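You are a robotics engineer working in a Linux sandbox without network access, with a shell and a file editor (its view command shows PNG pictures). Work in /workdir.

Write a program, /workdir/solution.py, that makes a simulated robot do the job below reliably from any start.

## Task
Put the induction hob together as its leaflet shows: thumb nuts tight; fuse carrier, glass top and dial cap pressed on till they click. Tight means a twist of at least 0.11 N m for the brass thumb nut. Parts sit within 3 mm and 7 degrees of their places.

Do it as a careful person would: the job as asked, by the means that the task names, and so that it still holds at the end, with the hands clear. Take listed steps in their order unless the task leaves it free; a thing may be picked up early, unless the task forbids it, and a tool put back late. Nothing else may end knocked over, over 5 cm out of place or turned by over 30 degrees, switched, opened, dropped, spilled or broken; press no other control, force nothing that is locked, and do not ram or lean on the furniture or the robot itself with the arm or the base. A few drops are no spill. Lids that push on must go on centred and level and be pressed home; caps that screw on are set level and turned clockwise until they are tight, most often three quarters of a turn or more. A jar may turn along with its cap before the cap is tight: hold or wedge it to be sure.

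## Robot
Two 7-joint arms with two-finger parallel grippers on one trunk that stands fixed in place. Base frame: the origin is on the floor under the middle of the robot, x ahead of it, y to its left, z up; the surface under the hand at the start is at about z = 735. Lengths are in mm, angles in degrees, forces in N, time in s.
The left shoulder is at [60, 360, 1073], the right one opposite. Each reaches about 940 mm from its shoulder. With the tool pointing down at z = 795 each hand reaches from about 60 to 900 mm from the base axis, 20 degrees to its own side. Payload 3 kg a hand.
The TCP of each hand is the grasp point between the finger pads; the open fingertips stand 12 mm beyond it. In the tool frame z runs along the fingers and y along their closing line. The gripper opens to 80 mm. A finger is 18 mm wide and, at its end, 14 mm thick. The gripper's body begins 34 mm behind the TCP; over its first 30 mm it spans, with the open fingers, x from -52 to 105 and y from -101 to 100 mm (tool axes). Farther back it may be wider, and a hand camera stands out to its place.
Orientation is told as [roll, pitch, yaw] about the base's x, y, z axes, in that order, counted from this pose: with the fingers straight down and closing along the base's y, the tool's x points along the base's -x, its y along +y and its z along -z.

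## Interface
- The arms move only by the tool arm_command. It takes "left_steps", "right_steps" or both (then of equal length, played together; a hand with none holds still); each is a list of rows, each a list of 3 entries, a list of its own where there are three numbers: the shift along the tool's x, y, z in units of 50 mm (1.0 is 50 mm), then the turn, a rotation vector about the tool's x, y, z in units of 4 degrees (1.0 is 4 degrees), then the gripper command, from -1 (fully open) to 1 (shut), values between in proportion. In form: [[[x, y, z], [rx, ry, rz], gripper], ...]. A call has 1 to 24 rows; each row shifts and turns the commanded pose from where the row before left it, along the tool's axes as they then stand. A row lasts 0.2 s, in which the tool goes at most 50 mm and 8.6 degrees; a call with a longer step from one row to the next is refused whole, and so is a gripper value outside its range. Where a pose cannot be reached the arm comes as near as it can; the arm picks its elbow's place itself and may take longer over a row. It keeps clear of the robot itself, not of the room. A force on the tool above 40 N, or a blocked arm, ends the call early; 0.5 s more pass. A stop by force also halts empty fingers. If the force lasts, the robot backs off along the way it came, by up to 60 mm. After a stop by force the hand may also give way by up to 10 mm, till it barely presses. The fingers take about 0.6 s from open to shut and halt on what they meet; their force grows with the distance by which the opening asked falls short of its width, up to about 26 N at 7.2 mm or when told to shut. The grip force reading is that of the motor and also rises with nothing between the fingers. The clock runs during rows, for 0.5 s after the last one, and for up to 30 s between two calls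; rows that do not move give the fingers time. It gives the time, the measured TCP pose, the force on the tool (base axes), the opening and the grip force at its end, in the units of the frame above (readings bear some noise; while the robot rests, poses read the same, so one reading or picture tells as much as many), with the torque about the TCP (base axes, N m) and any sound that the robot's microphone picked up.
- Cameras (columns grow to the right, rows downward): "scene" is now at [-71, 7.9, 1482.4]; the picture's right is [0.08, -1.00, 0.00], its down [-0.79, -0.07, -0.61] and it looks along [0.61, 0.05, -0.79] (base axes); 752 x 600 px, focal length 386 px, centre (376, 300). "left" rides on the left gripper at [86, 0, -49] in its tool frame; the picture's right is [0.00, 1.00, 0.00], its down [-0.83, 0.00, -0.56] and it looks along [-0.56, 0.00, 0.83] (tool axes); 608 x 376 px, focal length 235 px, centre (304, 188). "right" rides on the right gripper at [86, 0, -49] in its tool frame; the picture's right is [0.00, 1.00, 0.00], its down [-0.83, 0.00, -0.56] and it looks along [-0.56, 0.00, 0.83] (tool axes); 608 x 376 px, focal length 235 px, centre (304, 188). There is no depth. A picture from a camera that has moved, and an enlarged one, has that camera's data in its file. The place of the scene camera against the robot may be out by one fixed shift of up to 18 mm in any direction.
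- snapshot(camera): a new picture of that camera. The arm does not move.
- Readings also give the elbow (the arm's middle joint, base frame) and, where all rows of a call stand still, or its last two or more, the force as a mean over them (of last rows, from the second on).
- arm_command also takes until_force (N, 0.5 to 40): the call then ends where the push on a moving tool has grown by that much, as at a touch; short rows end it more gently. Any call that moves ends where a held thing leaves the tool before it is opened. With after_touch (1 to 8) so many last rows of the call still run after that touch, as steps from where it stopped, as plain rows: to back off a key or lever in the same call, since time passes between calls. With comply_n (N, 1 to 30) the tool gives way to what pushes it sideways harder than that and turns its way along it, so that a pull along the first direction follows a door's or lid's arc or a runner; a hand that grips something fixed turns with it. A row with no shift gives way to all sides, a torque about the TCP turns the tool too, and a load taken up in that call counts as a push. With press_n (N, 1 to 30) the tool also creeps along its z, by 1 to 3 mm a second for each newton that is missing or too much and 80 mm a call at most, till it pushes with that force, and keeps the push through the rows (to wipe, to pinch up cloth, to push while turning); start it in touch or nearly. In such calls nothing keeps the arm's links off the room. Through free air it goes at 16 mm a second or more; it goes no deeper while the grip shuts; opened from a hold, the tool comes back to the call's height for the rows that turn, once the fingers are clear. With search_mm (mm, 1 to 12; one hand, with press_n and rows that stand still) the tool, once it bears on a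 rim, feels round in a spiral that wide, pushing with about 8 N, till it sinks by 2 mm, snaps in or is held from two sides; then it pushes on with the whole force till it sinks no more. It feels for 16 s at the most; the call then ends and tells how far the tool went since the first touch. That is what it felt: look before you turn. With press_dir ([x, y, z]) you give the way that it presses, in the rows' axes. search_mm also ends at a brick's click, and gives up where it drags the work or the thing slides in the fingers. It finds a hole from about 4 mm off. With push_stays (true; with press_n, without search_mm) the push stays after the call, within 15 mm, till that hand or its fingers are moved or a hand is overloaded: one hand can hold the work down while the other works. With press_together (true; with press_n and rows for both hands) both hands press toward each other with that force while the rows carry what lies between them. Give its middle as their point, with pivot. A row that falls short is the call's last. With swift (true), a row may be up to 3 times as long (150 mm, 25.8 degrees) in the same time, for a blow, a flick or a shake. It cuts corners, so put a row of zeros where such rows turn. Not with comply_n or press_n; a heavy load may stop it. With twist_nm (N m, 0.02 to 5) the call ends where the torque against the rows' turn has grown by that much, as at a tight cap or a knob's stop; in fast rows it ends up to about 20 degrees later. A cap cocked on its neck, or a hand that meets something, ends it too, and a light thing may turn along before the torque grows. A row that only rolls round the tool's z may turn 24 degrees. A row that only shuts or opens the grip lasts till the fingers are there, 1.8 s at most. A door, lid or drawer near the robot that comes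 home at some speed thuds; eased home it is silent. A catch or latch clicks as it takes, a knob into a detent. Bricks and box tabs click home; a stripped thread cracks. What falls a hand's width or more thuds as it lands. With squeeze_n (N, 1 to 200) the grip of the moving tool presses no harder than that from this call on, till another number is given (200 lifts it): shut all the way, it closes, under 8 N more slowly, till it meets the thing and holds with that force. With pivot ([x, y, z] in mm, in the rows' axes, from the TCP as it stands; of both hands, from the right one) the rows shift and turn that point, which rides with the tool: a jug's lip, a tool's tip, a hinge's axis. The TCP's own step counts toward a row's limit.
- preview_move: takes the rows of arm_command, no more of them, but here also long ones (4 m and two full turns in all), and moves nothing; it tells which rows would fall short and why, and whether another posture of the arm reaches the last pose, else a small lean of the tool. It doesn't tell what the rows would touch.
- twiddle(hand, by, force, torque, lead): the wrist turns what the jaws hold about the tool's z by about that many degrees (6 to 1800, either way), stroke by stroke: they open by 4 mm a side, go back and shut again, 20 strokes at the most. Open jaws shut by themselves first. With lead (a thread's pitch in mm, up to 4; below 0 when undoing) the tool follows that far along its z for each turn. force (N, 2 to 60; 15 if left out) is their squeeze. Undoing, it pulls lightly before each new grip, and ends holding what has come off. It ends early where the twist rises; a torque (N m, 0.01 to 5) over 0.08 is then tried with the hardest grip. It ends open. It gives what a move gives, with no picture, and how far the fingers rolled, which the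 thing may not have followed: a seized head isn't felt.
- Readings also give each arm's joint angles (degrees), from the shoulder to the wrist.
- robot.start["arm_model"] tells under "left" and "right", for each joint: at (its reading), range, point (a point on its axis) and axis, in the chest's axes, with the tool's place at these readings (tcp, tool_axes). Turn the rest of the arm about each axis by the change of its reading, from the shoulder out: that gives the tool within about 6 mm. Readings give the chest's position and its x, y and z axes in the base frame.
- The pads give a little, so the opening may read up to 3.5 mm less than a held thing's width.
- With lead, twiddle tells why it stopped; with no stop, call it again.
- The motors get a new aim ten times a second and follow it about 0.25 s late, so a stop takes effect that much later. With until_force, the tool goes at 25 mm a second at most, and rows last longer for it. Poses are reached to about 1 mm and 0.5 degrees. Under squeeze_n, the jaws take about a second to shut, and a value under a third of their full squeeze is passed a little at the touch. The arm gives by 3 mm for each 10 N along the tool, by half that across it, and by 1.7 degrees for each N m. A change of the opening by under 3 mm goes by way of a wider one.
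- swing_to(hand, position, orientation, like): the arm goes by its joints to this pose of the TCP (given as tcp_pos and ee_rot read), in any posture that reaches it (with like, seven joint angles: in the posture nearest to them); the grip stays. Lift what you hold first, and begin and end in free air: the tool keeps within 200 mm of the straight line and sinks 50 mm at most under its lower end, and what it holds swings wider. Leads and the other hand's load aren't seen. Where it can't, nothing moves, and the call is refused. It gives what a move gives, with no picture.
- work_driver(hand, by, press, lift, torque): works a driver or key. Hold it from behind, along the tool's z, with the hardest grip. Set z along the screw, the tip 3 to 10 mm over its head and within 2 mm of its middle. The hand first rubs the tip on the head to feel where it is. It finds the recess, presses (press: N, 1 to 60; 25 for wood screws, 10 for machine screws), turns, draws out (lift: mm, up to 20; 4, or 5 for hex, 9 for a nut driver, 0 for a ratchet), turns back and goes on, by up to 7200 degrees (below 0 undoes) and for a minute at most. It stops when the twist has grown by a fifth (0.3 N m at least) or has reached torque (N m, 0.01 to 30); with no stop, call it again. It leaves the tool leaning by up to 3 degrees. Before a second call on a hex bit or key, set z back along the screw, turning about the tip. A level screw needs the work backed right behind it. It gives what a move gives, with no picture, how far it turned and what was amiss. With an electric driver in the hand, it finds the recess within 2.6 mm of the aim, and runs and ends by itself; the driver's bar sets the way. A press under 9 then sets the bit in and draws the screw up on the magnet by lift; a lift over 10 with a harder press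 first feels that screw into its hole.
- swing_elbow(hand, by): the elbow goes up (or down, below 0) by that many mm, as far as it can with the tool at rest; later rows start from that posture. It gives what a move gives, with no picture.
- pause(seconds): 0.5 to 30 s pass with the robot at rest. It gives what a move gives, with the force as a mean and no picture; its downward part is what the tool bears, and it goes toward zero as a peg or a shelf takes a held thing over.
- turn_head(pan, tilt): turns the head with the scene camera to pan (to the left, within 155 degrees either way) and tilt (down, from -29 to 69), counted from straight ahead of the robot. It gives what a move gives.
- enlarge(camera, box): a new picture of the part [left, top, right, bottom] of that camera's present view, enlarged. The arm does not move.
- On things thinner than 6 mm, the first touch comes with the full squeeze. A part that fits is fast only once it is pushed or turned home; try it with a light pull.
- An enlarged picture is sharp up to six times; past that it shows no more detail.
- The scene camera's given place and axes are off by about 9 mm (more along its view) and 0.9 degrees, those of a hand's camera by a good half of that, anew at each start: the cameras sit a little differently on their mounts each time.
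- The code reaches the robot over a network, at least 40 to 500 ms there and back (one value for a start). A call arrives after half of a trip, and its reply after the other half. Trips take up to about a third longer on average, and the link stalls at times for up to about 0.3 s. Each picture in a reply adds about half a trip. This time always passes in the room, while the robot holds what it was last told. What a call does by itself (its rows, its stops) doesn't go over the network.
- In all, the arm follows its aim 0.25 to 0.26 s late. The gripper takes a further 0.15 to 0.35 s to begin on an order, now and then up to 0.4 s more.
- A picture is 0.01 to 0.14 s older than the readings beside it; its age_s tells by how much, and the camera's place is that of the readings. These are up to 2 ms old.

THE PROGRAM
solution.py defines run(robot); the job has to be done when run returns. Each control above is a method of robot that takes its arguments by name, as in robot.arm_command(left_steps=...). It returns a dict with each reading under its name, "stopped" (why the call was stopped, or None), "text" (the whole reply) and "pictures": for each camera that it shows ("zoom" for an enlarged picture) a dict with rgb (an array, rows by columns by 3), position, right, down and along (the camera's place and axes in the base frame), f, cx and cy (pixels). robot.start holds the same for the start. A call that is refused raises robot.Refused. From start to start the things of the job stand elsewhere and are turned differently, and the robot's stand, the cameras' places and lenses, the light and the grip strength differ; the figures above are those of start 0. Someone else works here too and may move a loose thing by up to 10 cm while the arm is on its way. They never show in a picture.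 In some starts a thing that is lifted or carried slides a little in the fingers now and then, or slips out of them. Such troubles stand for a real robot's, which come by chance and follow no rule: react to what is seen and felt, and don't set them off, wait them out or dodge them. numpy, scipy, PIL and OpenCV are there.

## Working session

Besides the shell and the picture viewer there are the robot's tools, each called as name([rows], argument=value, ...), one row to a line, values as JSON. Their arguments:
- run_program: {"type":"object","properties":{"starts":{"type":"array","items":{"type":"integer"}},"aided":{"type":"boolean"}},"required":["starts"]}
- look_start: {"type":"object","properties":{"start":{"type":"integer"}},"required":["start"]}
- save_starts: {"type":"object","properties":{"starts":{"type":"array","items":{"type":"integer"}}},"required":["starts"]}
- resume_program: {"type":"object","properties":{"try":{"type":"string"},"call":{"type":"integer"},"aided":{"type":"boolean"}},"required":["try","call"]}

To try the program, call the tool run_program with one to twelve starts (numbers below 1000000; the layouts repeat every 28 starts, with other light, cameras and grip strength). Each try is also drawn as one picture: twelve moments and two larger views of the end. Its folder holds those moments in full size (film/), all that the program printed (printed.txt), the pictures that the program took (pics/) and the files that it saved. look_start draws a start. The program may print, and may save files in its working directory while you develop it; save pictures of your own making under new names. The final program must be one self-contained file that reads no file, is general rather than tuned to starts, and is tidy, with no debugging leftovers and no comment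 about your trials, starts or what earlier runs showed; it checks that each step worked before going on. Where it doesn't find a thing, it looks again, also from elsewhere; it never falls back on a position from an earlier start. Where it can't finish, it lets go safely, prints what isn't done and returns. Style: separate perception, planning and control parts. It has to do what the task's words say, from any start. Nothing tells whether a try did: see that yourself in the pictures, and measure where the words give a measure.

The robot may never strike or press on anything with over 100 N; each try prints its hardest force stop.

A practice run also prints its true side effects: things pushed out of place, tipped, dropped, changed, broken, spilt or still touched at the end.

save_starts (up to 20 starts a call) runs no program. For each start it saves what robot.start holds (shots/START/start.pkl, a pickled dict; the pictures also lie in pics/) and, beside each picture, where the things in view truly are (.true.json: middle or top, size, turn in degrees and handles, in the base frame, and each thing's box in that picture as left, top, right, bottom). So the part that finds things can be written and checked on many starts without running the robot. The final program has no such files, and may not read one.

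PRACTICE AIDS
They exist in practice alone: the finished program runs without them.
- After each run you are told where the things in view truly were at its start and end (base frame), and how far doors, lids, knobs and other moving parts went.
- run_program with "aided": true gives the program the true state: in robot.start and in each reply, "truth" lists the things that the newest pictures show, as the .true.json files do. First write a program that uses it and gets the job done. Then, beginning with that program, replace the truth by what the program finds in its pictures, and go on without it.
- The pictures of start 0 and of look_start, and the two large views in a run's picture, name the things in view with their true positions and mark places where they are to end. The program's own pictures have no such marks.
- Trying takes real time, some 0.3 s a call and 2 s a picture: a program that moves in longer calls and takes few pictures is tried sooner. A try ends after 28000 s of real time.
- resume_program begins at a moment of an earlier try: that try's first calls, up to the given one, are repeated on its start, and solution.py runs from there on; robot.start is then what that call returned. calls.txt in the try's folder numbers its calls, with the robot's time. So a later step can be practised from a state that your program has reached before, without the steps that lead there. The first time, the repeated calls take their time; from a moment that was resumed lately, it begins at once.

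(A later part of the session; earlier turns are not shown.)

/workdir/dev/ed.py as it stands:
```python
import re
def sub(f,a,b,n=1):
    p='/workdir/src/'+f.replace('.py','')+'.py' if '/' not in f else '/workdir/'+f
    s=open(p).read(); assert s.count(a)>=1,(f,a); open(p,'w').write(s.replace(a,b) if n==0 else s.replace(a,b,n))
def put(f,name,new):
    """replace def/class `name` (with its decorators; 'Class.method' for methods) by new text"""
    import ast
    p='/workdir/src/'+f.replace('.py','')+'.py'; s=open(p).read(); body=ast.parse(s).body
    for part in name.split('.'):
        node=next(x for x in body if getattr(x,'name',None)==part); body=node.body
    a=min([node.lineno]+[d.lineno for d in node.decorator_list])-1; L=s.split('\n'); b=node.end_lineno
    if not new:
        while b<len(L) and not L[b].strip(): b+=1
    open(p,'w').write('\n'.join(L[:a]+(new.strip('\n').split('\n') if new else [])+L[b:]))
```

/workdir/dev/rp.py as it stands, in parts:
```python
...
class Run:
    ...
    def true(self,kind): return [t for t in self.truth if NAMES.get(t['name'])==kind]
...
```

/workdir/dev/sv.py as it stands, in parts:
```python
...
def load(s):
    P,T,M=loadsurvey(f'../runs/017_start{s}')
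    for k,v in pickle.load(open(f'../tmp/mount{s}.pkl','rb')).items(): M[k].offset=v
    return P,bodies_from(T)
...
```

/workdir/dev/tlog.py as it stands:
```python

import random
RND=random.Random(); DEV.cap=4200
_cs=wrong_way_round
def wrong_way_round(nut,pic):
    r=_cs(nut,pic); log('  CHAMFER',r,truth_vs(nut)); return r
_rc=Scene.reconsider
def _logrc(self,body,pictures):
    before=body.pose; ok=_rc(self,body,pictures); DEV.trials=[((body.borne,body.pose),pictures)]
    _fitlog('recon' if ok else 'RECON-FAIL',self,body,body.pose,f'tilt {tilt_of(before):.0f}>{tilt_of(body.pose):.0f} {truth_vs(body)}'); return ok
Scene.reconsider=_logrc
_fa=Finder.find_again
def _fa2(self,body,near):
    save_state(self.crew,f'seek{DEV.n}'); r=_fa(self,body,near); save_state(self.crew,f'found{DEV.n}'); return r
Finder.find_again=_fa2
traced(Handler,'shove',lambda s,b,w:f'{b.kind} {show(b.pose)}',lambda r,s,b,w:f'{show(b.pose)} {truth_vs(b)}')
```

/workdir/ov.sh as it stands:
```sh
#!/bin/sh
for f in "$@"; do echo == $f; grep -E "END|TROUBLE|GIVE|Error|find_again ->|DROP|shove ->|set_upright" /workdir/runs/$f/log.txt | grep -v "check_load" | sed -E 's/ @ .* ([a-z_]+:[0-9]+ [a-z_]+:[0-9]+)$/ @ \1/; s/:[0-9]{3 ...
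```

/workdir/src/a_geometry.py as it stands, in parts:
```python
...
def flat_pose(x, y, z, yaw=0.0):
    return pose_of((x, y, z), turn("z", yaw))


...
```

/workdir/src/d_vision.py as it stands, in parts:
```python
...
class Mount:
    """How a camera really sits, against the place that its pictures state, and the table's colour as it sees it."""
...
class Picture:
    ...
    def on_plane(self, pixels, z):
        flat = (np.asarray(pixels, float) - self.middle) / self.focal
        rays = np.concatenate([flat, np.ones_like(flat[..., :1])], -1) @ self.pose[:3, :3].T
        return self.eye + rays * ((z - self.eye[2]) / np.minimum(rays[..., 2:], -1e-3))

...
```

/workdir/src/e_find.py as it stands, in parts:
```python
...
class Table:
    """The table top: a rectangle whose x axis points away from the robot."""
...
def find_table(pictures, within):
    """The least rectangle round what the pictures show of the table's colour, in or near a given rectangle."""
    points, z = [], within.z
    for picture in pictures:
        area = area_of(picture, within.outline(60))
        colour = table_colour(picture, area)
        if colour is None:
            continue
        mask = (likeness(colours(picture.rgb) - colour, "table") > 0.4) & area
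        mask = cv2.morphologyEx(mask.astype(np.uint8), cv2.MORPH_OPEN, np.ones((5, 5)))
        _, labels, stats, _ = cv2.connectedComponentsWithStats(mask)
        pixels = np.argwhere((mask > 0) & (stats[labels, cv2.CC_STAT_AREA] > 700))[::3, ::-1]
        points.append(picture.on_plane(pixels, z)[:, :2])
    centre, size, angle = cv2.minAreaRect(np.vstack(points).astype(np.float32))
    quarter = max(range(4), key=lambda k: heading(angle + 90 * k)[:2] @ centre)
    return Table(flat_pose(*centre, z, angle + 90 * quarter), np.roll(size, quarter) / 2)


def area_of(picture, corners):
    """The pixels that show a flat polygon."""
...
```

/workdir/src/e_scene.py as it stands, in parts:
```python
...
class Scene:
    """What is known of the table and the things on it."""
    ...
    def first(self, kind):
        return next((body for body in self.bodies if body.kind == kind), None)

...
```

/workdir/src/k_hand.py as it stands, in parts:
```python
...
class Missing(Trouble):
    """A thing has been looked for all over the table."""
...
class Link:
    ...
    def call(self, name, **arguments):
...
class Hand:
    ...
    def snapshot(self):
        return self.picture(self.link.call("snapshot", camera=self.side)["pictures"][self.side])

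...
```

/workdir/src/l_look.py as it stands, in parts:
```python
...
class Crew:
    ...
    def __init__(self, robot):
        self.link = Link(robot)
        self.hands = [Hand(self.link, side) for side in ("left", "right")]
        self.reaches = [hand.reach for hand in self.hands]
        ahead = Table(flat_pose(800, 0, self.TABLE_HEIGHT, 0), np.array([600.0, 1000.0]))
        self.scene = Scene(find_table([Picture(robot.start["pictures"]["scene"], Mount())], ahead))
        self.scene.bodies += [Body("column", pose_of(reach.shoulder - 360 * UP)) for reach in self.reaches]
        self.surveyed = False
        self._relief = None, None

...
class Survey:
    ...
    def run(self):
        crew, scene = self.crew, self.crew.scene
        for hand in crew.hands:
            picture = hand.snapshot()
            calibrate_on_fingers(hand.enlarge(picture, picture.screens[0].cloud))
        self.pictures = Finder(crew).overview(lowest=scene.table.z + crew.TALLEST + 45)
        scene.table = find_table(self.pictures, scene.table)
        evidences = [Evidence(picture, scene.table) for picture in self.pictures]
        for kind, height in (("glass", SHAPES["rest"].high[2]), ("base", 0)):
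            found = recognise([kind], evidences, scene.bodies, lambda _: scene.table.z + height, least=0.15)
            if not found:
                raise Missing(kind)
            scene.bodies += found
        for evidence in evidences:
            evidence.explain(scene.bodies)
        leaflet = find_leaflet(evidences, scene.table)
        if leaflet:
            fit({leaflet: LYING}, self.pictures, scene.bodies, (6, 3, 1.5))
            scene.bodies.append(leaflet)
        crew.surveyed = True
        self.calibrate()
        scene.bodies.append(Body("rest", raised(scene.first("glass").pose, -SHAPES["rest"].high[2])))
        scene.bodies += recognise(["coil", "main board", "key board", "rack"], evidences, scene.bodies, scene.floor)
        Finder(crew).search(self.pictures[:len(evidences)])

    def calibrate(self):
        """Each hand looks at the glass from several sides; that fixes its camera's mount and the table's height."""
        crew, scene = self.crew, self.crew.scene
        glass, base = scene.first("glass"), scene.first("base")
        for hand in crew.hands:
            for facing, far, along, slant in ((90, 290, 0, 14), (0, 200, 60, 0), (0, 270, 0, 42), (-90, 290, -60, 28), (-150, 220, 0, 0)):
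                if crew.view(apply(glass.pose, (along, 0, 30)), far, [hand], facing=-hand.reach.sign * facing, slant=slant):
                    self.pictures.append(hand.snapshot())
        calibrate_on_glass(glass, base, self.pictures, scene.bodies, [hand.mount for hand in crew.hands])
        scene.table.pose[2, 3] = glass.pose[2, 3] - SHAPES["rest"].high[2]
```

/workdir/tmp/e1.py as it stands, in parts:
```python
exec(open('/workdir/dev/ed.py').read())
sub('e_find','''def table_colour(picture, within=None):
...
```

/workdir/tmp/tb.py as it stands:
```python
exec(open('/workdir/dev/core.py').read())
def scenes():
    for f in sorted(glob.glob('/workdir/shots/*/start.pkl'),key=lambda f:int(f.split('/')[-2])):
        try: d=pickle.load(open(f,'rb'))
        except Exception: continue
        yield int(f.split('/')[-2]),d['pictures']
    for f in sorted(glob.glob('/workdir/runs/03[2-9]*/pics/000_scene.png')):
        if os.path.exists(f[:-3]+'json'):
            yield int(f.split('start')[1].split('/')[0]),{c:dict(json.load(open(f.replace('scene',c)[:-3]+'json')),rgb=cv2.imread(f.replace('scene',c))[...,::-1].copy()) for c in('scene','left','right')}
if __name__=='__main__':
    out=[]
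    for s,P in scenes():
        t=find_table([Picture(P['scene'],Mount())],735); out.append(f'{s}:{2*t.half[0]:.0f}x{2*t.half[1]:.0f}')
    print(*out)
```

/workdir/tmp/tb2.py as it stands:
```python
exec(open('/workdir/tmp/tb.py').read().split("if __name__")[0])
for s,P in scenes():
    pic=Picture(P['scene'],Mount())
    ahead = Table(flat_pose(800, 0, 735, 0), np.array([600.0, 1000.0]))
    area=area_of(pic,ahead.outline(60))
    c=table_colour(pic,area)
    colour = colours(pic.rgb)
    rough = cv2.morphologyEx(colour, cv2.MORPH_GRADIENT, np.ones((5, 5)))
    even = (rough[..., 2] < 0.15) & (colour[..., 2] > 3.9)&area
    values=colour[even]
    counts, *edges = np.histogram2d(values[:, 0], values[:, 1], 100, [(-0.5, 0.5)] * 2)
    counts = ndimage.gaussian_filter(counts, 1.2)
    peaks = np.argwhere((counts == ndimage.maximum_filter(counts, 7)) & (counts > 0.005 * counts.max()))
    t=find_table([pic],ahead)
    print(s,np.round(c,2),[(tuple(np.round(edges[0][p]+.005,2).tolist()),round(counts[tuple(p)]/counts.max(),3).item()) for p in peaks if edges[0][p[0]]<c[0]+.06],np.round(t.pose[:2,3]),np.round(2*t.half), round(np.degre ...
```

```bash
cd /workdir && ls runs | awk -F'start' '{s=$2; if (s%28==3||s%28==2) print}' | tr '\n' ' '; echo; ./ov.sh 032_start132 032_start135 032_start140; ls runs | awk -F'start' '{s=$2; if (s%28==3) print}' | tail -3 | xargs ./ov.sh;  ls runs | awk -F'start' '{s=$2; if (s%28==2) print}' | tail -3 | xargs ./ov.sh; ls runs/032_start131 | head -20
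```

```text
011_start2 017_start2 017_start3 018_start2 019_start2 019_start3 023_start2 024_start31 028_start58 029_start86 
== 032_start132
[78] shove -> 482 279 735 -0 -0 -0 
[78] !there is no free place for the nut @ clear_away put_aside
[339] !bracket does not go into its seat @ mount seat
[941] END undone []
== 032_start135
[144] shove -> 474 -71 735 0 0 0 
[144] !there is no free place for the sensor @ clear_away put_aside
[591] !grille has slid in the fingers @ lower line_up
[1069] END undone []
== 032_start140
[203] !sensor lost @ take grasp
[208] found 346 31 735 -0 0 0 
[946] END undone []
== 017_start3
== 019_start3
== 024_start31
[296] !rotor lost @ take confirm
[300] found 731 -295 735 0 0 37  tilt 0
[338] !bracket lost @ take confirm
[386] !bracket is not to be found @ run find_again
[438] GIVE UP g bracket
[446] !left hand met something beside the main board @ grasp fail
[450] !main board lost @ take confirm
[454] found 490 -227 735 0 0 173  tilt 0
[454] !there is no free place for the main board @ fetch put_aside
[454] GIVE UP g main board
[473] !base lost @ see_parent follow
[533] !base is not to be found @ run find_again
[576] GIVE UP g fuse
[591] !sink has not been found @ mount part_for
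[592] !there is no free place for the sink @ fetch put_aside
[593] GIVE UP g sink
[742] !nut lost @ take confirm
[751] found 612 154 735 -0 0 0  tilt 0
[751] !there is no free place for the nut @ fetch put_aside
[752] GIVE UP g nut
[921] !there is no free place for the cap @ lower_base put_aside
[922] GIVE UP g ()
[923] END undone ['bracket', 'main board', 'fuse', 'sink', 'nut', 'glass', 'cap']
== 023_start2
[151] !base lost @ take grasp
[155] found 834 -304 731 0 0 178  tilt 0
[249] !bracket lost @ take grasp
[252] found 717 -190 735 -0 -0 14  tilt 0
[454] !sink does not go into its seat @ mount seat
[624] GIVE UP g sink
[758] !right arm does not reach its goal @ grasp move
[798] !nut does not come tight @ mount tighten
[819] GIVE UP g nut
[1026] !display has slid in the fingers @ seat line_up
[1105] !there is no free place for the cap @ lower_base put_aside
[1106] GIVE UP g ()
[1108] END undone ['sink', 'nut', 'nut', 'nut', 'glass', 'cap']
== 028_start58
[326] !main board lost @ mount error
[350] found 534 -389 808 179 -6 177  tilt 7
[350] set_upright main board 534 -389 808 179 -6 177
[350] !main board has fallen over and can't be set upright @ fetch set_upright
[350] GIVE UP g main board
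[533] !no grip on the fuse leads to its place @ seat fetch
[900] GIVE UP g fuse
[1088] !no grip on the sink leads to its place @ seat fetch
[1415] GIVE UP g sink
[1463] !grille does not sit right @ run mount
[1467] !grille lost @ take confirm
[1470] found 731 -304 741 118 90 45  tilt 90
[1470] set_upright grille 731 -304 741 118 90 45
[1470] !grille has fallen over and can't be set upright @ fetch set_upright
[1470] GIVE UP g grille
[1550] !coil does not sit right @ run mount
[1669] found 737 -515 744 90 -0 -150  tilt 90
[1669] set_upright nut 737 -515 744 90 -0 -150
[1767] !nut does not come tight @ mount tighten
[1775] !nut lost @ tighten come_to_nut
[1798] found 636 -308 806 89 -17 -6  tilt 90
[1798] set_upright nut 636 -308 806 89 -17 -6
[1798] !nut has fallen over and can't be set upright @ fetch set_upright
[1798] GIVE UP g nut
[1913] !there is no place on the table for the base @ run lower_base
[1914] GIVE UP g ()
[1917] END undone ['main board', 'fuse', 'sink', 'grille', 'nut', 'glass', 'cap']
== 029_start86
[170] found 634 -645 744 120 -0 19  tilt 120
[170] set_upright guide 634 -645 744 120 -0 19
[170] !guide has fallen over and can't be set upright @ fetch set_upright
[171] GIVE UP g guide
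[250] found 460 -580 735 0 0 172  tilt 0
[598] !nut does not come tight @ mount tighten
[699] !display lost @ take grasp
[702] found 395 -600 735 0 31 -151  tilt 30
[718] !display has slid in the fingers @ seat line_up
[844] !hands were stopped with the glass @ lower carry
[858] !glass does not click @ run close
[942] END undone ['guide']
calls.txt
f0089_nut.jpg
f0096_nut.jpg
f0101_nut.jpg
f0110_nut.jpg
f0113_inlet.jpg
f0120_inlet.jpg
f0125_inlet.jpg
f0134_inlet.jpg
f0139_glass.jpg
f0146_glass.jpg
f0152_glass.jpg
f0162_glass.jpg
f0178_glass.jpg
f0185_glass.jpg
f0193_glass.jpg
f0201_glass.jpg
f0213_fuse.jpg
f0220_fuse.jpg
f0224_fuse.jpggrep: /workdir/runs/017_start3/log.txt: No such file or directory
```

```bash
cd /workdir && cat src/k_hand.py; cat build.sh dry.sh; wc src/*.py
```

```text
# ======================================================================================
# Control: one hand's moves, grips and pictures
# ======================================================================================

class Trouble(Exception):
    """A step did not go as planned."""
    weight = 1  # how much of the patience with that step it uses up


class NoWay(Trouble):
    """No move could be planned."""
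    weight = 2


class Missing(Trouble):
    """A thing has been looked for all over the table."""
    weight = 4

    def __init__(self, kind):
        super().__init__(f"the {kind} is not to be found")


class Lost(Trouble):
    """A thing is not where it was thought to be; it is to be looked for near a pose."""

    def __init__(self, body, near=None):
        super().__init__(f"the {body.kind} is not where it was")
        self.body, self.near = body, apply(body.pose if near is None else near, body.shape.centre)


class Link:
    """Passes calls to the robot, and keeps its newest readings and the sounds that it heard."""

    def __init__(self, robot):
        self.robot, self.readings, self.sounds = robot, robot.start, []

    def call(self, name, **arguments):
        try:
            reply = getattr(self.robot, name)(**arguments)
        except self.robot.Refused as refusal:
            raise Trouble(f"{name} was refused: {refusal}") from refusal
        if "left_tcp_pos" in reply:
            self.readings = reply
        self.sounds += [line for line in reply["text"].splitlines() if line.startswith("heard")]
        return reply

    def clicked(self):
        return any("click" in sound or "snap" in sound for sound in self.sounds)


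def fell_short(reply):
    return "out of reach" in reply["text"]


def halted(reply):
    return bool(reply["stopped"]) or "leant on" in reply["text"]


class Hand:
    def __init__(self, link, side):
        self.link, self.side = link, side
        start = link.robot.start
        self.reach = Reach(side, start["arm_model"][side], start["chest position"])
        self.mount, self.biases = Mount(), []  # how far the tool's reading lies from where each picture puts the tool
        self.asked = 80.0
        self.load = self.grip = self.hold = None  # the body held, the grip on it, and its pose in the tool's frame
        self.sees_load = False

    def reading(self, name):
        return np.array(self.link.readings[f"{self.side}_{name}"], float)

    @property
    def tool(self):
        rotation = Rotation.from_euler("xyz", self.reading("ee_rot"), degrees=True).as_matrix()
        return pose_of(self.reading("tcp_pos"), rotation @ TOOL_DOWN)

    @property
    def wound(self):
        """Whether the upper arm has twisted round into a posture from which little can be reached."""
        return abs(self.reading("joint angles")[2]) > 90

    @property
    def opening(self):
        return float(self.reading("gripper_width"))

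    def height_over(self, goal):
        """How far the load is above a pose."""
        return (self.tool @ self.hold - goal)[2, 3]

    def spans(self, width):
        """Whether the shut fingers have something of that width between them."""
        return max(0.6, width - 4.5) < self.opening < width + 3

    def row(self, shift=(0, 0, 0), rotvec=(0, 0, 0)):
        return [[float(v) / 50 for v in shift], [float(np.degrees(v)) / 4 for v in rotvec], 1 - self.asked / 40]

    def rows(self, path, step=48.0, count=1):
        """Rows that lead from the present pose through the path; count is the least number for each leg."""
        rows, last = [], self.tool
        for goal in path:
            pieces = max(distance(last, goal) / step, angle_between(last, goal) / min(8.4, step / 2))
            pieces, start = max(count, int(np.ceil(pieces))), last
            for share in np.arange(1, pieces + 1) / pieces:
                pose = blend(start, goal, share)
                change = inverse(last) @ pose
                rows.append(self.row(change[:3, 3], to_rotvec(change[:3, :3])))
                last = pose
        return rows

    def play(self, rows, **options):
        """Plays the rows, up to the first call that ends early, and gives the last reply."""
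        for first in range(0, len(rows), 24):
            reply = self.link.call("arm_command", **{f"{self.side}_steps": rows[first:first + 24]}, **options)
            self.check_load()
            if halted(reply) or fell_short(reply):
                break
        return reply

    def check_load(self):
        if self.load and (self.opening < max(0.6, self.grip.handle.width / 4) or self.reading("grasp_force") < 2):
            body, self.load = self.load, None
            body.upset()
            raise Lost(body, self.tool @ self.hold)

    def fail(self, goal, why):
        """Gives a goal up; it is not planned for again, unless an empty arm only has to be unwound."""
        if self.load or not self.wound:
            self.reach.barred.append(goal)
        raise Trouble(f"the {self.side} hand {why}")

    def move(self, *path, step=48.0):
        """Moves through free air."""
        reply = self.play(self.rows(path, step))
        if halted(reply) or (fell_short(reply) and distance(self.tool, path[-1]) > 2):
            self.fail(path[-1], "does not get to its goal")

    def feel(self, goal, step, force):
        """Moves till it meets that force; whether it did."""
        reply = self.play(self.rows([goal], step), until_force=force)
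        if "leant on" in reply["text"] or (fell_short(reply) and distance(self.tool, goal) > 2):
            self.fail(goal, "does not get to its goal")
        return bool(reply["stopped"])

    def push(self, force, **options):
        """Presses straight down with that force."""
        down = self.tool[:3, :3].T @ -UP
        return self.play([self.row()] * 6, press_n=force, press_dir=down.tolist(), **options)

    def jaws(self, opening, **options):
        self.asked = float(np.clip(opening, 0, 80))
        self.play([self.row()], **options)

    def descend(self, goal, fine=0.3):
        """Comes down on the goal in steps, each of which corrects the last, and ends in line with it."""
        for height in (9, 3, 1.2, 0.5, 0):
            aim = raised(goal, height)
            if self.tool[2, 3] > aim[2, 3] or height == 0:
                here = raised(self.tool, aim[2, 3] - self.tool[2, 3])
                self.move(blend(here, aim, 0.7 if distance(here, aim) < 1 else 1.0), step=20)
                if height < 2 and np.linalg.norm((self.tool - goal)[:2, 3]) < fine and angle_between(self.tool, goal) < fine:
                    return

    def rise(self, height, step=48.0):
        """Goes straight up, as far as the arm can."""
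        self.play(self.rows([raised(self.tool, height)], step))

    def travel(self, goal, relief, points=None, level=False):
        """Goes to the goal over everything in between; points are those of the load, in the tool's frame."""
        own = [hand_points(round(opening))[::2] for opening in (self.opening, self.asked)]
        points = np.vstack(own if points is None else [*own, points])
        route = plan_route(self.reach, self.tool, self.reading("joint angles"), goal, points, relief, level)
        if route is None or (level and not route[2]):
            self.fail(goal, "finds no way to its goal")
        path, posture, smooth = route
        step, over = 30.0 if self.load else 48.0, path[max(0, len(path) - 2)]
        if halted(self.play(self.rows(path[:-1] or path if smooth else path[:1], step))):
            self.fail(goal, "was stopped on its way")
        if distance(self.tool, over) > 12 or angle_between(self.tool, over) > 4:
            self.reach.barred.append(goal)
            if level:
                raise Trouble(f"the {self.side} arm can't keep its load level")
            self.swing(over, posture, relief)
            self.reach.barred.pop()
        if distance(self.tool, goal) > 4 or angle_between(self.tool, goal) > 2:
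            self.move(goal, step=step)

    def swing(self, goal, posture, relief):
        """Goes by the joints, high above the table, where rows can't follow."""
        high = relief.table.z + 370
        over = raised(goal, max(0.0, high - goal[2, 3]))
        self.rise(max(0.0, high - self.tool[2, 3]))
        angles = Rotation.from_matrix(over[:3, :3] @ TOOL_DOWN).as_euler("xyz", degrees=True)
        self.link.call("swing_to", hand=self.side, position=over[:3, 3].tolist(), orientation=angles.tolist(),
                       like=(self.reach.solve(over) or posture).joints.tolist())
        self.check_load()

    def picture(self, data):
        picture, back = Picture(data, self.mount), inverse(CAMERA_IN_TOOL)
        self.biases.append((self.tool - picture.stated @ back)[:3, 3])
        picture.stated = shifted(picture.stated, np.median(self.biases, axis=0))
        picture.screens = [Body("hand", picture.stated @ back, hand_shape(round(self.opening)))]
        return picture

    def snapshot(self):
        return self.picture(self.link.call("snapshot", camera=self.side)["pictures"][self.side])

    def enlarge(self, whole, points, most=5.0):
        """An enlarged picture of the part of the whole view that holds the points."""
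        size = np.array(whole.rgb.shape[1::-1])
        pixels = np.clip(whole.project(points), 0, size)
        extent = np.ceil(size * np.clip(((np.ptp(pixels, axis=0) + 4) / size).max(), 1 / most, 1))
        corner = np.clip(np.round((pixels.min(0) + pixels.max(0) - extent) / 2), 0, size - extent)
        box_ = [int(v) for v in (*corner, *(corner + extent))]
        return self.picture(self.link.call("enlarge", camera=self.side, box=box_)["pictures"]["zoom"])

    def pictures(self, points, margin=8.0):
        """The whole view and, if the points take up little of it, an enlarged picture of them."""
        whole = self.snapshot()
        points = np.vstack([points + margin * heading(angle) for angle in range(0, 360, 90)])
        extent = np.ptp(np.clip(whole.project(points), 0, whole.rgb.shape[1::-1]), axis=0)
        small = 0 < (extent / whole.rgb.shape[1::-1]).max() < 0.7
        return [whole, self.enlarge(whole, points)] if small else [whole]
#!/bin/sh
# usage: build.sh [extra files appended after the modules]
cd /workdir; cat src/*.py "$@" > solution.py; python3 -m py_compile solution.py && wc -l solution.py
#!/bin/sh
export MALLOC_TRIM_THRESHOLD_=500000000 MALLOC_MMAP_THRESHOLD_=500000000 OMP_NUM_THREADS=1
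cd /workdir; echo "$@" | xargs -P2 -n1 python3 dev/dry.py | cut -c1-${W:-400}
   118    390   3261 src/a_geometry.py
   181   1177   9374 src/b_shapes.py
   184   1261   8612 src/c_models.py
   189   1297   9200 src/c_parts.py
   258   1461  12268 src/d_vision.py
   382   2533  21199 src/e_find.py
   143   1021   7812 src/e_scene.py
   109    737   6009 src/f_reach.py
   151    955   7663 src/g_relief.py
   413   3108  23000 src/h_plan.py
   224   1129  10217 src/k_hand.py
   239   1377  12887 src/l_look.py
   350   1864  18116 src/m_handle.py
   148    813   7303 src/n_pair.py
   239   1124  11325 src/z_job.py
  3328  20247 168246 total
```

```bash
cd /workdir && head -c 1500 runs/032_start131/calls.txt; echo; ls runs/032_start131 | grep -v "^f0\|^f1"; ls runs/032_start131/pics | wc -l; ls runs/032_start131/pics | tail -4; cat dev/dry.py | head -70; cat dev/t12.py; cat dev/harness.py
```

```text
1 0.2 s snapshot
2 0.7 s enlarge
3 1.1 s snapshot
4 1.5 s enlarge
5 4.8 s arm_command
6 7.8 s arm_command
7 8.1 s snapshot
8 11.4 s arm_command
9 11.7 s snapshot
10 17.2 s arm_command
11 17.4 s snapshot
12 19.8 s arm_command
13 20.1 s snapshot
14 25.2 s arm_command
15 28.8 s arm_command
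16 29.0 s snapshot
17 31.8 s arm_command
18 32.0 s snapshot
19 39.2 s arm_command
20 43.3 s arm_command
21 43.6 s snapshot
22 48.5 s arm_command
23 48.8 s snapshot
24 51.6 s arm_command
25 51.9 s snapshot
26 56.1 s arm_command
27 56.4 s snapshot
28 60.0 s arm_command
29 60.2 s snapshot
30 66.1 s arm_command
31 67.2 s arm_command
32 71.2 s arm_command
33 71.4 s snapshot
34 76.2 s arm_command
35 76.5 s snapshot
36 78.9 s arm_command
37 79.2 s snapshot
38 83.6 s arm_command
39 83.9 s snapshot
40 87.5 s arm_command
41 87.7 s snapshot
42 102.3 s arm_command
43 102.6 s snapshot
44 103.3 s enlarge
45 110.3 s arm_command
46 112.1 s arm_command
47 115.8 s arm_command
48 116.2 s snapshot
49 117.1 s enlarge
50 120.2 s arm_command
51 120.7 s snapshot
52 121.4 s enlarge
53 125.5 s arm_command
54 126.5 s snapshot
55 127.1 s enlarge
56 132.0 s arm_command
57 132.4 s snapshot
58 133.3 s enlarge
59 139.0 s arm_command
60 143.0 s arm_command
61 144.1 s snapshot
62 144.7 s enlarge
63 150.9 s arm_command
64 151.8 s snapshot
65 152.4 s enlarge
66 154.8 s arm_command
67 155.2 s snapshot
68 155.9 s enlarge
69 158.4 s arm_command
70 158.8 s snapshot
71 159.5 s enlarge
72 162.1 s arm_command
73 162.6 s snapshot
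74 163
calls.txt
film
film.png
log.txt
pics
printed.txt
replies.jsonl
s_00guid.json
s_01roto.json
s_02brac.json
s_03main.json
s_04fuse.json
s_05sink.json
s_06gril.json
s_07inle.json
s_08coil.json
s_09sens.json
s_10nut.json
s_11nut.json
s_12nut.json
s_13key .json
s_14disp.json
s_16cap.json
s_base.json
s_clear.json
s_glass.json
s_stand.json
s_survey.json
solution.py
650
998_left.json
998_left.png
999_zoom.json
999_zoom.png
"""kinematic dry run of the job: python3 dev/dry.py RUN_startS[:seed] ...  (seed shuffles the small parts)"""
exec(open('/workdir/dev/core.py').read())
import traceback
V=os.environ.get('V'); OUT=[]
def note(*a):
    OUT.append(' '.join(map(str,a)))
    if V: print('  ',*a)
class Robot:
    class Refused(Exception): pass
def play(self,rows,**k):
    for s,r,_ in rows: self._tool=squared(self._tool@pose_of(np.multiply(s,50),from_rotvec(np.radians(np.multiply(r,4)))))
    return dict(stopped=None,text='')
def reading(self,name):
    if name=='grasp_force': return 30
    p=self.reach.solve(self._tool); self._j=p.joints if p else getattr(self,'_j',np.zeros(7)); return self._j
Hand.play=play; Hand.reading=reading; Hand.tool=property(lambda s:s._tool); Hand.wound=False
Hand.opening=property(lambda s:s.grip.handle.width if s.load else s.asked); Hand.spans=lambda s,w:True; Hand.pictures=lambda s,*a:[]; Hand.snapshot=lambda s:None
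def swing(self,goal,*a): self._tool=goal; note('swing')
Hand.swing=swing; Link.clicked=lambda s:True
Finder.confirm=lambda s,b,p:s.scene.ground(b); Finder.follow=lambda *a:None; Handler.see_parent=lambda *a:None; Scene.refit=lambda *a,**k:True
def see_load(s,hand,*a): hand.sees_load=True; s.scene.move(hand.load,hand.tool@hand.hold); return True
Handler.see_load=see_load; Handler.error=lambda *a:(0,0)
def lower(s,hand,seat,goal): hand._tool=raised(goal,hand.grip.handle.short)@inverse(hand.hold); return True
Handler.lower=lower
def tighten(s,body,seat,hand): s.let_go(hand,45); return hand
Handler.tighten=tighten
def pmove(s,goals,*a,**k):
    if k.get('press_together'): goals=s.spread(goals,-3)
    for h,g in zip(s.hands,goals): h._tool=g
    return dict(stopped=None,text='')
Pair.move=pmove; Pair.squeeze=property(lambda s:s.SQUEEZES[s.body.kind]); Pair.lower=lambda s,goal,*a:s.carry(raised(goal,0)@pose_of(np.r_[RNG.uniform(-2,2,2),0]*(s.body.kind=='glass' and goal[2,3]<770)))
def confirm(s,b,p):
    if b.kind=='glass' and getattr(b,'_at',None) is not b.pose and tilt_of(b.pose)<.3: s.scene.move(b,b.pose@pose_of(np.r_[RNG.uniform(-1.2,1.2,2),0]))
    s.scene.ground(b); b._at=b.pose
Finder.confirm=confirm
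def inspect(s,spot,kinds,known,*a,**k):
    if s.crew.view(spot,210) is None: note('NOVIEW'); return []
    g=s.scene.first('glass'); out=[b for b in HID if np.linalg.norm((b.centre-spot)[:2])<75 and abs(apply(inverse(g.pose),b.centre)[0])>160]
    for b in out: HID.remove(b)
    return out
Finder.inspect=inspect; Finder.find_again=lambda *a:None; Finder.overview=lambda s:[]; Finder.search=lambda s,p:None
def wrapf(cls,name,f):
    o=getattr(cls,name)
    def g(*a,**k): f(*a); return o(*a,**k)
    setattr(cls,name,g)
wrapf(Handler,'grasp',lambda s,h,b,g,o:note(f'{b.kind[:4]}{h.side[0].upper()}{g.lean or ""}'+(f'@{h.reach.span(b.centre):.0f}' if h.reach.span(b.centre)>800 else '')))
wrapf(Handler,'set_down',lambda s,h,g:note('>'))
wrapf(Pair,'take',lambda s,b,g:note('PAIR'+b.kind[0]))
_i=Trouble.__init__
def ti(s,*a): _i(s,*a); note('[!'+a[0].replace('there is no free place for the','noplace')+' @'+' '.join(f.name for f in traceback.extract_stack()[-4:-1] if f.name not in('g','__init__','put_aside'))+']')
Trouble.__init__=ti
def setup(run,seed=None):
    global HID,RNG
    RNG=np.random.default_rng(seed or 0); d=json.load(open(f'/workdir/runs/{run}/s_survey.json')); robot=Robot()
    robot.start=json.load(open('/workdir/runs/024_start28/s_survey.json'))['start'] if 'start' not in d else d['start']
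    crew=Crew.__new__(Crew); crew.link=Link(robot); crew.hands=[Hand(crew.link,s) for s in('left','right')]; crew.reaches=[h.reach for h in crew.hands]; crew._relief=None,None; crew.surveyed=True
    crew.scene=sc=Scene(Table(*map(np.array,d['table']))); dz=735-sc.table.z; sc.table.pose[2,3]=735; sc.bodies=[Body(k,np.array(p)) for k,p,_ in d['bodies'] if k in SHAPES]
    for b in sc.bodies:
        if b.kind!='column': b.pose=raised(b.pose,dz)
    sc.first('glass').pose[2,3]=763; sc.first('base').pose[2,3]=735; rest=sc.first('rest'); rest.pose[2,3]=735
    if not sc.first('column'): sc.bodies+=[Body('column',pose_of(r.shoulder-360*UP)) for r in crew.reaches]
    T=[t for f in sorted(glob.glob(f'/workdir/runs/{run}/s_clear.json')) for t in json.load(open(f))['truth']]; HID=[]; slots=[(140,90),(-140,-85),(140,-90),(-135,80)]
    for kind in sc.missing():
        c=[t for t in T if NAMES.get(t['name'])==kind and abs(t['foot_top_z'][0]-735)<1.5 and np.all(np.abs(apply(inverse(rest.pose),t['centre'])[:2])<(165,125)) and all(np.linalg.norm(b.centre-t['centre'])>15 for b in HID+sc.loose())]
        spot,yaw=(np.r_[c[0]['centre'][:2],735],c[0]['yaw']) if c else (apply(rest.pose,(*slots[len(HID)],0)),30)
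        HID.append(Body(kind,resting(kind,np.eye(3),spot,yaw)))
    if seed:
        for group in (('guide','grille','rotor','bracket'),('fuse','inlet','nut','cap','sensor','display','sink'),('coil','main board','key board')):
            B=[b for b in sc.loose(*group) if b.pose[2,3]<736]; spots=[b.centre*(1,1,0)+735*UP for b in B]
            for _ in range(300):
_run=run; _sv=Survey.run
def _sv2(self):
    _sv(self); sc=self.crew.scene; save_state(self.crew,'survey'); log('missing',sc.missing(),'table',sc.table.z,sc.first('base').pose[2,3],[show(h.mount.offset) for h in self.crew.hands])
Survey.run=_sv2; _jr=Job.run
def _jr2(self):
    try: _jr(self)
    except Trouble: log('GIVE UP'); save_state(self.crew,'give',self); raise
    finally: log('END undone',[s.kind for s in self.undone()])
Job.run=_jr2
def run(robot):
    record('start',{},robot.start)
    try: _run(robot)
    except Exception: log('Error',traceback.format_exc()[-900:])
    log('cpu',time.process_time()-DEV.t0)

import json, time, traceback
NAMES={'hob base':'base','hob fan rotor':'rotor','hob fan bracket':'bracket','air guide':'guide','hob main board':'main board','hob heat sink':'sink','mains inlet':'inlet','vent grille':'grille','hob coil':'coil','green key board':'key board','display module':'display','red fuse carrier':'fuse','brass thumb nut':'nut','hob glass top':'glass','hob dial cap':'cap','heat sensor':'sensor','hob parts rack':'rack','glass rest':'rest'}
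def lines(o): return [l[:230] for l in o['text'].split('\n') if not l.startswith(('left_','right_','clock','chest','head','left joints','right joints','stopped','picture')) and l.strip()]
def show(pose): return ' '.join(f'{v:.1f}' for v in np.r_[pose[:3,3],Rotation.from_matrix(pose[:3,:3]).as_euler('xyz',degrees=True)])
class DEV: seen={}; rec=None; n=0; truth=[]; clock=0; log=None; t0=time.process_time(); trials=[]; crew=None; job=None
def log(*a):
    DEV.log=DEV.log or open('log.txt','w'); print(f'[{DEV.n} {DEV.clock:.0f}s]',*a,file=DEV.log,flush=True)
def record(name,k,o):
    DEV.rec=DEV.rec or open('replies.jsonl','w')
    r={a:b for a,b in o.items() if a not in('pictures','truth')}; r['pictures']={c:{a:b for a,b in p.items() if a!='rgb'} for c,p in o.get('pictures',{}).items()}; r['n']=DEV.n
    print(json.dumps([name,k,r],default=lambda v:np.asarray(v).tolist()),file=DEV.rec,flush=True)
_recognise=recognise
def recognise(wanted,*a,**k):
    r=_recognise(wanted,*a,**k); log('  recognise',wanted[0] if len(wanted)==1 else '',len(a[0]),'views:',', '.join(f'{b.kind} {m:.2f} @{b.centre[0]:.0f},{b.centre[1]:.0f}' for b,m in r.items())); return r
_call=Link.call
def _logged(self,name,**k):
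    DEV.n+=1
    if DEV.clock>getattr(DEV,"cap",3000): raise RuntimeError('TIME CAP')
    try: o=_call(self,name,**k)
    except Trouble as t: log('  refused',t); raise
    DEV.clock=o.get('clock',DEV.clock)
    if o.get('truth'):
        DEV.truth=o['truth']
        for t in o['truth']: DEV.seen[(t['name'],tuple(t['centre']))]=t
    record(name,k,o)
    if name not in('snapshot','enlarge'):
        opts={a:b for a,b in k.items() if 'steps' not in a and a not in('like','orientation','position','hand')}; L=[l for l in lines(o) if 'ran' not in l[:5]]
        sides=[s for s in('left','right') if s+'_steps' in k or k.get('hand')==s]; st=o['stopped'] or ''
        if 'changed by as much' in st: st='TOUCH'
        if opts or L or st or name!='arm_command' or len(sides)>1: log('  .',name[:5],*opts.items(),*[f"{s[0]} z {o[s+'_tcp_pos'][2]} F {o[s+'_force']} w {o[s+'_gripper_width']}" for s in sides],st[:230],*L,*([f"T {o[sides[0]+'_wrist_torque'][2]}"] if name=='twiddle' or 'twist_nm' in k else []))
    return o
Link.call=_logged
def overlay(pic,body,others):
    im=((pic.rgb[...,::-1]/255.)**.7*255).astype('uint8'); m=EdgeMatch(body,pic,others,1.0)
    if len(m.pixels):
        for q,o in zip(m.pixels,m.misses(.7)[1]>.14): cv2.circle(im,(int(q[0]*16),int(q[1]*16)),10,(255,255,0) if o else (255,0,255),-1,cv2.LINE_AA,4)
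    return im
_trial=Scene.trial
def _logtrial(self,body,pose,pictures,*a,**k):
    r=_trial(self,body,pose,pictures,*a,**k); DEV.trials.append((r,pictures)); return r
Scene.trial=_logtrial
def _fitlog(tag,scene,body,pose,extra):
    if not DEV.trials: return
    pictures=DEV.trials[0][1]; ims=[overlay(p,Body(body.kind,pose),[b for b in scene.bodies if b is not body]) for p in pictures[-2:]]
    cv2.imwrite(f'f{DEV.n:04d}_{body.kind[:5].replace(" ","")}.jpg',np.hstack([cv2.resize(i,(608,376)) for i in ims]),[1,80])
    T=[r[0] for r,_ in DEV.trials]; log('  '+tag,body.kind,'/'.join(f'{v:.2f}' for v in T) if len(T)<5 else f'{T[0]:.2f}/{T[1]:.2f}/..{len(T)}../{max(T):.2f}',extra); DEV.trials=[]
_refit=Scene.refit
def _logrefit(self,body,pictures,*a,**k):
    before=body.pose; DEV.trials=[]; ok=_refit(self,body,pictures,*a,**k); pose=body.pose if ok else max(DEV.trials,key=lambda t:t[0][0])[0][1]
    _fitlog('fit' if ok else 'FIT-FAIL',self,body,pose,'d '+show(inverse(before)@pose)); return ok
Scene.refit=_logrefit
_see=Handler.see_load
def _logsee(self,hand,*a):
    before=hand.hold; DEV.trials=[]; body=hand.load
    try: return _see(self,hand,*a)
    finally: _fitlog('held',self.scene,body,body.pose,'d '+show(pose_of((hand.hold-before)[:3,3],hand.hold[:3,:3]@before[:3,:3].T))+f' w {hand.opening}')
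Handler.see_load=_logsee
def traced(cls,name,before=None,after=None):
    f=getattr(cls,name); static=isinstance(cls.__dict__[name],staticmethod)
    def g(*a,**k):
        if before: log(name,before(*a))
        r=f(*a,**k)
        if after: log(name,'->',after(r,*a))
        return r
    setattr(cls,name,staticmethod(g) if static else g)
traced(Handler,'grasp',lambda s,h,b,g,o:f'{b.kind} {h.side} lean {g.lean} skew {g.skew} handle {g.handle.width} open {o:.0f} {truth_vs(b)}')
traced(Handler,'set_down',lambda s,h,g:f'{h.load.kind} {show(g)}')
traced(Handler,'lower',None,lambda r,s,h,seat,goal:f'{r} {h.height_over(goal):.1f} of {seat.entry} xy {np.round((h.tool@h.hold-goal)[:2,3],1)}')
traced(Handler,'resists',None,lambda r,h,g:f'{r} z {h.tool[2,3]:.1f}')
traced(Handler,'set_upright',lambda s,b:f'{b.kind} {show(b.pose)}')
traced(Pair,'take',lambda s,b,g:f'PAIR {b.kind} {show(b.pose)} to {show(g)}')
traced(Handler,'error',None,lambda r,s,b,seat,*h:f'{b.kind} {r[0]:.1f} mm {r[1]:.1f} deg {truth_vs(b)}')
traced(Handler,'press',lambda s,b,f,*a:f'{b.kind} {f}')
traced(Finder,'find_again',lambda s,b,n:f'{b.kind} {n.round()}',lambda r,s,b,n:f'{show(b.pose)} {truth_vs(b)}')
_init=Trouble.__init__
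def _loginit(self,*a):
    _init(self,*a); log('TROUBLE',*a,'@',' '.join(f'{f.name}:{f.lineno}' for f in traceback.extract_stack()[-7:-1] if f.name not in('g','__init__')))
Trouble.__init__=_loginit
def truth_vs(body):
    T=[t for t in DEV.truth if NAMES.get(t['name'])==body.kind]
    if not T: return ''
    t=min(T,key=lambda t:np.linalg.norm(np.subtract(t['centre'],body.centre))); return f"vs truth {np.round(body.centre-t['centre'],1)} yaw {wrap(yaw_of(body.pose)-t['yaw'],SYMMETRY.get(body.kind,360) or 1):.1f} tilt {t['tilt']}"
def save_state(crew,name,job=None):
    sc=crew.scene; json.dump(dict(n=DEV.n,table=[sc.table.pose.tolist(),sc.table.half.tolist()],bodies=[(b.kind,b.pose.tolist(),sc.bodies.index(sc.parents[b]) if b in sc.parents else None) for b in sc.bodies],truth=list(DEV.seen.values()),
      parts=[(LEAFLET.index(s),sc.bodies.index(b)) for s,b in job.parts.items()] if job else [],start={k:crew.link.robot.start[k] for k in('arm_model','chest position')},
      hands=[(h.mount.offset.tolist(),np.median(h.biases,axis=0).tolist(),h.asked,h.mount.table) for h in crew.hands]),open(f's_{name}.json','w'),default=lambda v:np.asarray(v).tolist()); log('STATE',name)
def load_state(robot,path):
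    d=json.load(open(path)); crew=Crew.__new__(Crew); robot.start.update(d['start']) if 'arm_model' not in robot.start else None
    crew.link=Link(robot); crew.hands=[Hand(crew.link,s) for s in('left','right')]; crew.reaches=[h.reach for h in crew.hands]; crew._relief=None,None
    crew.scene=sc=Scene(Table(*map(np.array,d['table']))); sc.bodies=[Body(k,np.array(p)) for k,p,_ in d['bodies']]
    sc.parents={b:sc.bodies[r[2]] for b,r in zip(sc.bodies,d['bodies']) if r[2] is not None}; crew.surveyed=True; DEV.n=d['n']
    for h,(m,b,a,t) in zip(crew.hands,d['hands']): h.mount.offset,h.biases,h.asked,h.mount.table=np.array(m),[np.array(b)]*30,a,None if t is None else np.array(t,np.float32)
    job=Job(crew); job.parts={LEAFLET[s]:sc.bodies[b] for s,b in d['parts']}; return crew,job

traced(Job,'shift_glass',lambda s,x:f'{x}')
traced(Job,'clear_away',lambda s,b:f'{b.kind} {apply(inverse(s.rest.pose),b.centre).round()}')
traced(Job,'clear_round_glass',None,lambda r,s:(save_state(s.crew,'clear',s),s.scene.missing())[1])
traced(Job,'raise_base',None,lambda r,s:save_state(s.crew,'base',s))
traced(Job,'lower_base',None,lambda r,s:save_state(s.crew,'stand',s))
traced(Job,'close',None,lambda r,s,seat:save_state(s.crew,'glass',s))
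traced(Job,'mount',None,lambda r,s,seat:save_state(s.crew,f'{LEAFLET.index(seat):02d}{seat.kind[:4]}',s))
```

```bash
cd /workdir && cat runs/024_start31/printed.txt | tail -20; ls runs/024_start31 | grep -v "^f0\|^f1"; python3 - <<'E'
import json,glob
for s in (3,31):
    for f in glob.glob(f'/workdir/shots/{s}/pics/*scene*.true.json'):
        d=json.load(open(f))
        for t in (d if isinstance(d,list) else d.get('things',d)):
            if any(k in str(t.get('name')) for k in('rack','sink','tray','stand')): print(s,t)
E
```

```text
calls.txt
film.png
log.txt
printed.txt
replies.jsonl
s_00guid.json
s_01roto.json
s_06gril.json
s_07inle.json
s_08coil.json
s_09sens.json
s_11nut.json
s_12nut.json
s_13key .json
s_14disp.json
s_base.json
s_clear.json
s_survey.json
solution.py
3 {'name': 'hob fan bracket', 'centre': [841.0, 156.0, 741.0], 'size': [126.0, 34.0, 12.0], 'yaw': 177.0, 'tilt': 0, 'foot_top_z': [735.0, 747.0], 'box': [227, 223, 239, 251]}
3 {'name': 'hob heat sink', 'centre': [605.0, -180.0, 756.0], 'size': [56.0, 34.0, 27.0], 'yaw': 124.0, 'tilt': 3, 'foot_top_z': [741.0, 771.0], 'box': [342, 249, 364, 271]}
31 {'name': 'hob fan bracket', 'centre': [841.0, 155.0, 741.0], 'size': [126.0, 34.0, 12.0], 'yaw': 177.0, 'tilt': 0, 'foot_top_z': [735.0, 747.0], 'box': [280, 241, 290, 264]}
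31 {'name': 'hob heat sink', 'centre': [603.0, -181.0, 756.0], 'size': [56.0, 34.0, 27.0], 'yaw': 124.0, 'tilt': 3, 'foot_top_z': [741.0, 771.0], 'box': [378, 271, 397, 289]}
```

```bash
cd /workdir && cat > tmp/e2.py <<'E'
exec(open('/workdir/dev/ed.py').read())
sub('e_find','''    """The least rectangle round what the pictures show of the table's colour, in or near a given rectangle."""
    points, z = [], within.z''','''    """The least rectangle round what the pictures show of the table's colour, in or near a given one; or None."""
    points, z = [], within.z''')
sub('e_find','''        points.append(picture.on_plane(pixels, z)[:, :2])
    centre, size, angle = cv2.minAreaRect(np.vstack(points).astype(np.float32))
''','''        points.append(picture.on_plane(pixels, z)[:, :2])
    if sum(map(len, points)) < 300:
        return None
    centre, size, angle = cv2.minAreaRect(np.vstack(points).astype(np.float32))
    if min(size) < 450 or max(size) > 1400:
        return None
''')
sub('l_look','''        ahead = Table(flat_pose(800, 0, self.TABLE_HEIGHT, 0), np.array([600.0, 1000.0]))
        self.scene = Scene(find_table([Picture(robot.start["pictures"]["scene"], Mount())], ahead))''','''        self.scene = Scene(Table(flat_pose(800, 0, self.TABLE_HEIGHT, 0), np.array([600.0, 1000.0])))  # where it may be''')
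sub('l_look','''        crew, scene = self.crew, self.crew.scene
        for hand in crew.hands:
            picture = hand.snapshot()''','''        crew, scene = self.crew, self.crew.scene
        scene.table = self.locate_table()
        for hand in crew.hands:
            picture = hand.snapshot()''')
sub('l_look',"scene.table = find_table(self.pictures, scene.table)","scene.table = find_table(self.pictures, scene.table) or scene.table")
sub('l_look','''    def calibrate(self):
''','''    def locate_table(self):
        """The table as the head's camera shows it; the head is turned if it doesn't show at first."""
        link = self.crew.link
        for pan in (None, 0, 35, -35):
            if pan is not None:
                link.call("turn_head", pan=pan, tilt=45)
            reply = link.robot.start if pan is None else link.call("snapshot", camera="scene")
            table = find_table([Picture(reply["pictures"]["scene"], Mount())], self.crew.scene.table)
            if table:
                return table
        raise Missing("table")

    def calibrate(self):
''')
E
python3 tmp/e2.py; python3 tmp/tb2.py | awk '{print $1, $(NF-2),$(NF-1),$NF}' | tr '\n' ';'; echo; time W=300 Q=1 ./dry.sh 024_start31 029_start86
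```

```text
0 [880. 761.] 45;1 [898. 749.] 1;2 [913. 777.] 0;3 [915. 757.] -1;4 [917. 783.] 45;5 [900. 788.] 46;6 [849. 751.] 45;7 [876. 775.] 45;8 [893. 775.] 44;9 [870. 738.] 0;10 [900. 758.] 45;11 [925. 789.] 45;12 [951. 796.] 46;13 [885. 746.] 0;14 [918. 790.] 45;15 [923. 780.] 45;16 [910. 780.] 44;17 [899. 778.] 46;18 [894. 770.] 46;19 [902. 769.] 44;20 [903. 774.] 45;21 [911. 772.] 46;22 [934. 798.] 45;23 [910. 769.] 46;24 [923. 794.] 45;25 [899. 764.] 46;26 [898. 771.] 45;27 [888. 775.] 45;28 [886. 762.] 46;29 [942. 774.] 0;30 [860. 735.] 0;31 [893. 754.] 0;131 [874. 747.] 45;132 [901. 769.] 46;133 [894. 783.] 46;134 [906. 764.] 45;135 [879. 742.] 45;136 [867. 757.] 45;137 [907. 759.] 46;138 [895. 801.] 45;139 [889. 765.] 45;140 [899. 783.] 45;
31 OK 29s 5 PAIRg PAIRg PAIRg baseR19@844 bracL10@807 PAIRb PAIRg
86 OK 38s 4 PAIRg PAIRb PAIRg
real	0m39.222s
user	1m7.851s
sys	0m0.289s
```

```bash
cd /workdir && rm -rf bak/src_033 && cp -r src bak/src_033 && cat dev/tlog.py | head -5 && ./build.sh dev/harness.py dev/t12.py dev/tlog.py && df -h /workdir | tail -1
```

```text
import random
RND=random.Random(); DEV.cap=4200
_cs=wrong_way_round
def wrong_way_round(nut,pic):
3476 solution.py
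/dev/vda        252G  3.6G   78G   5% /
```

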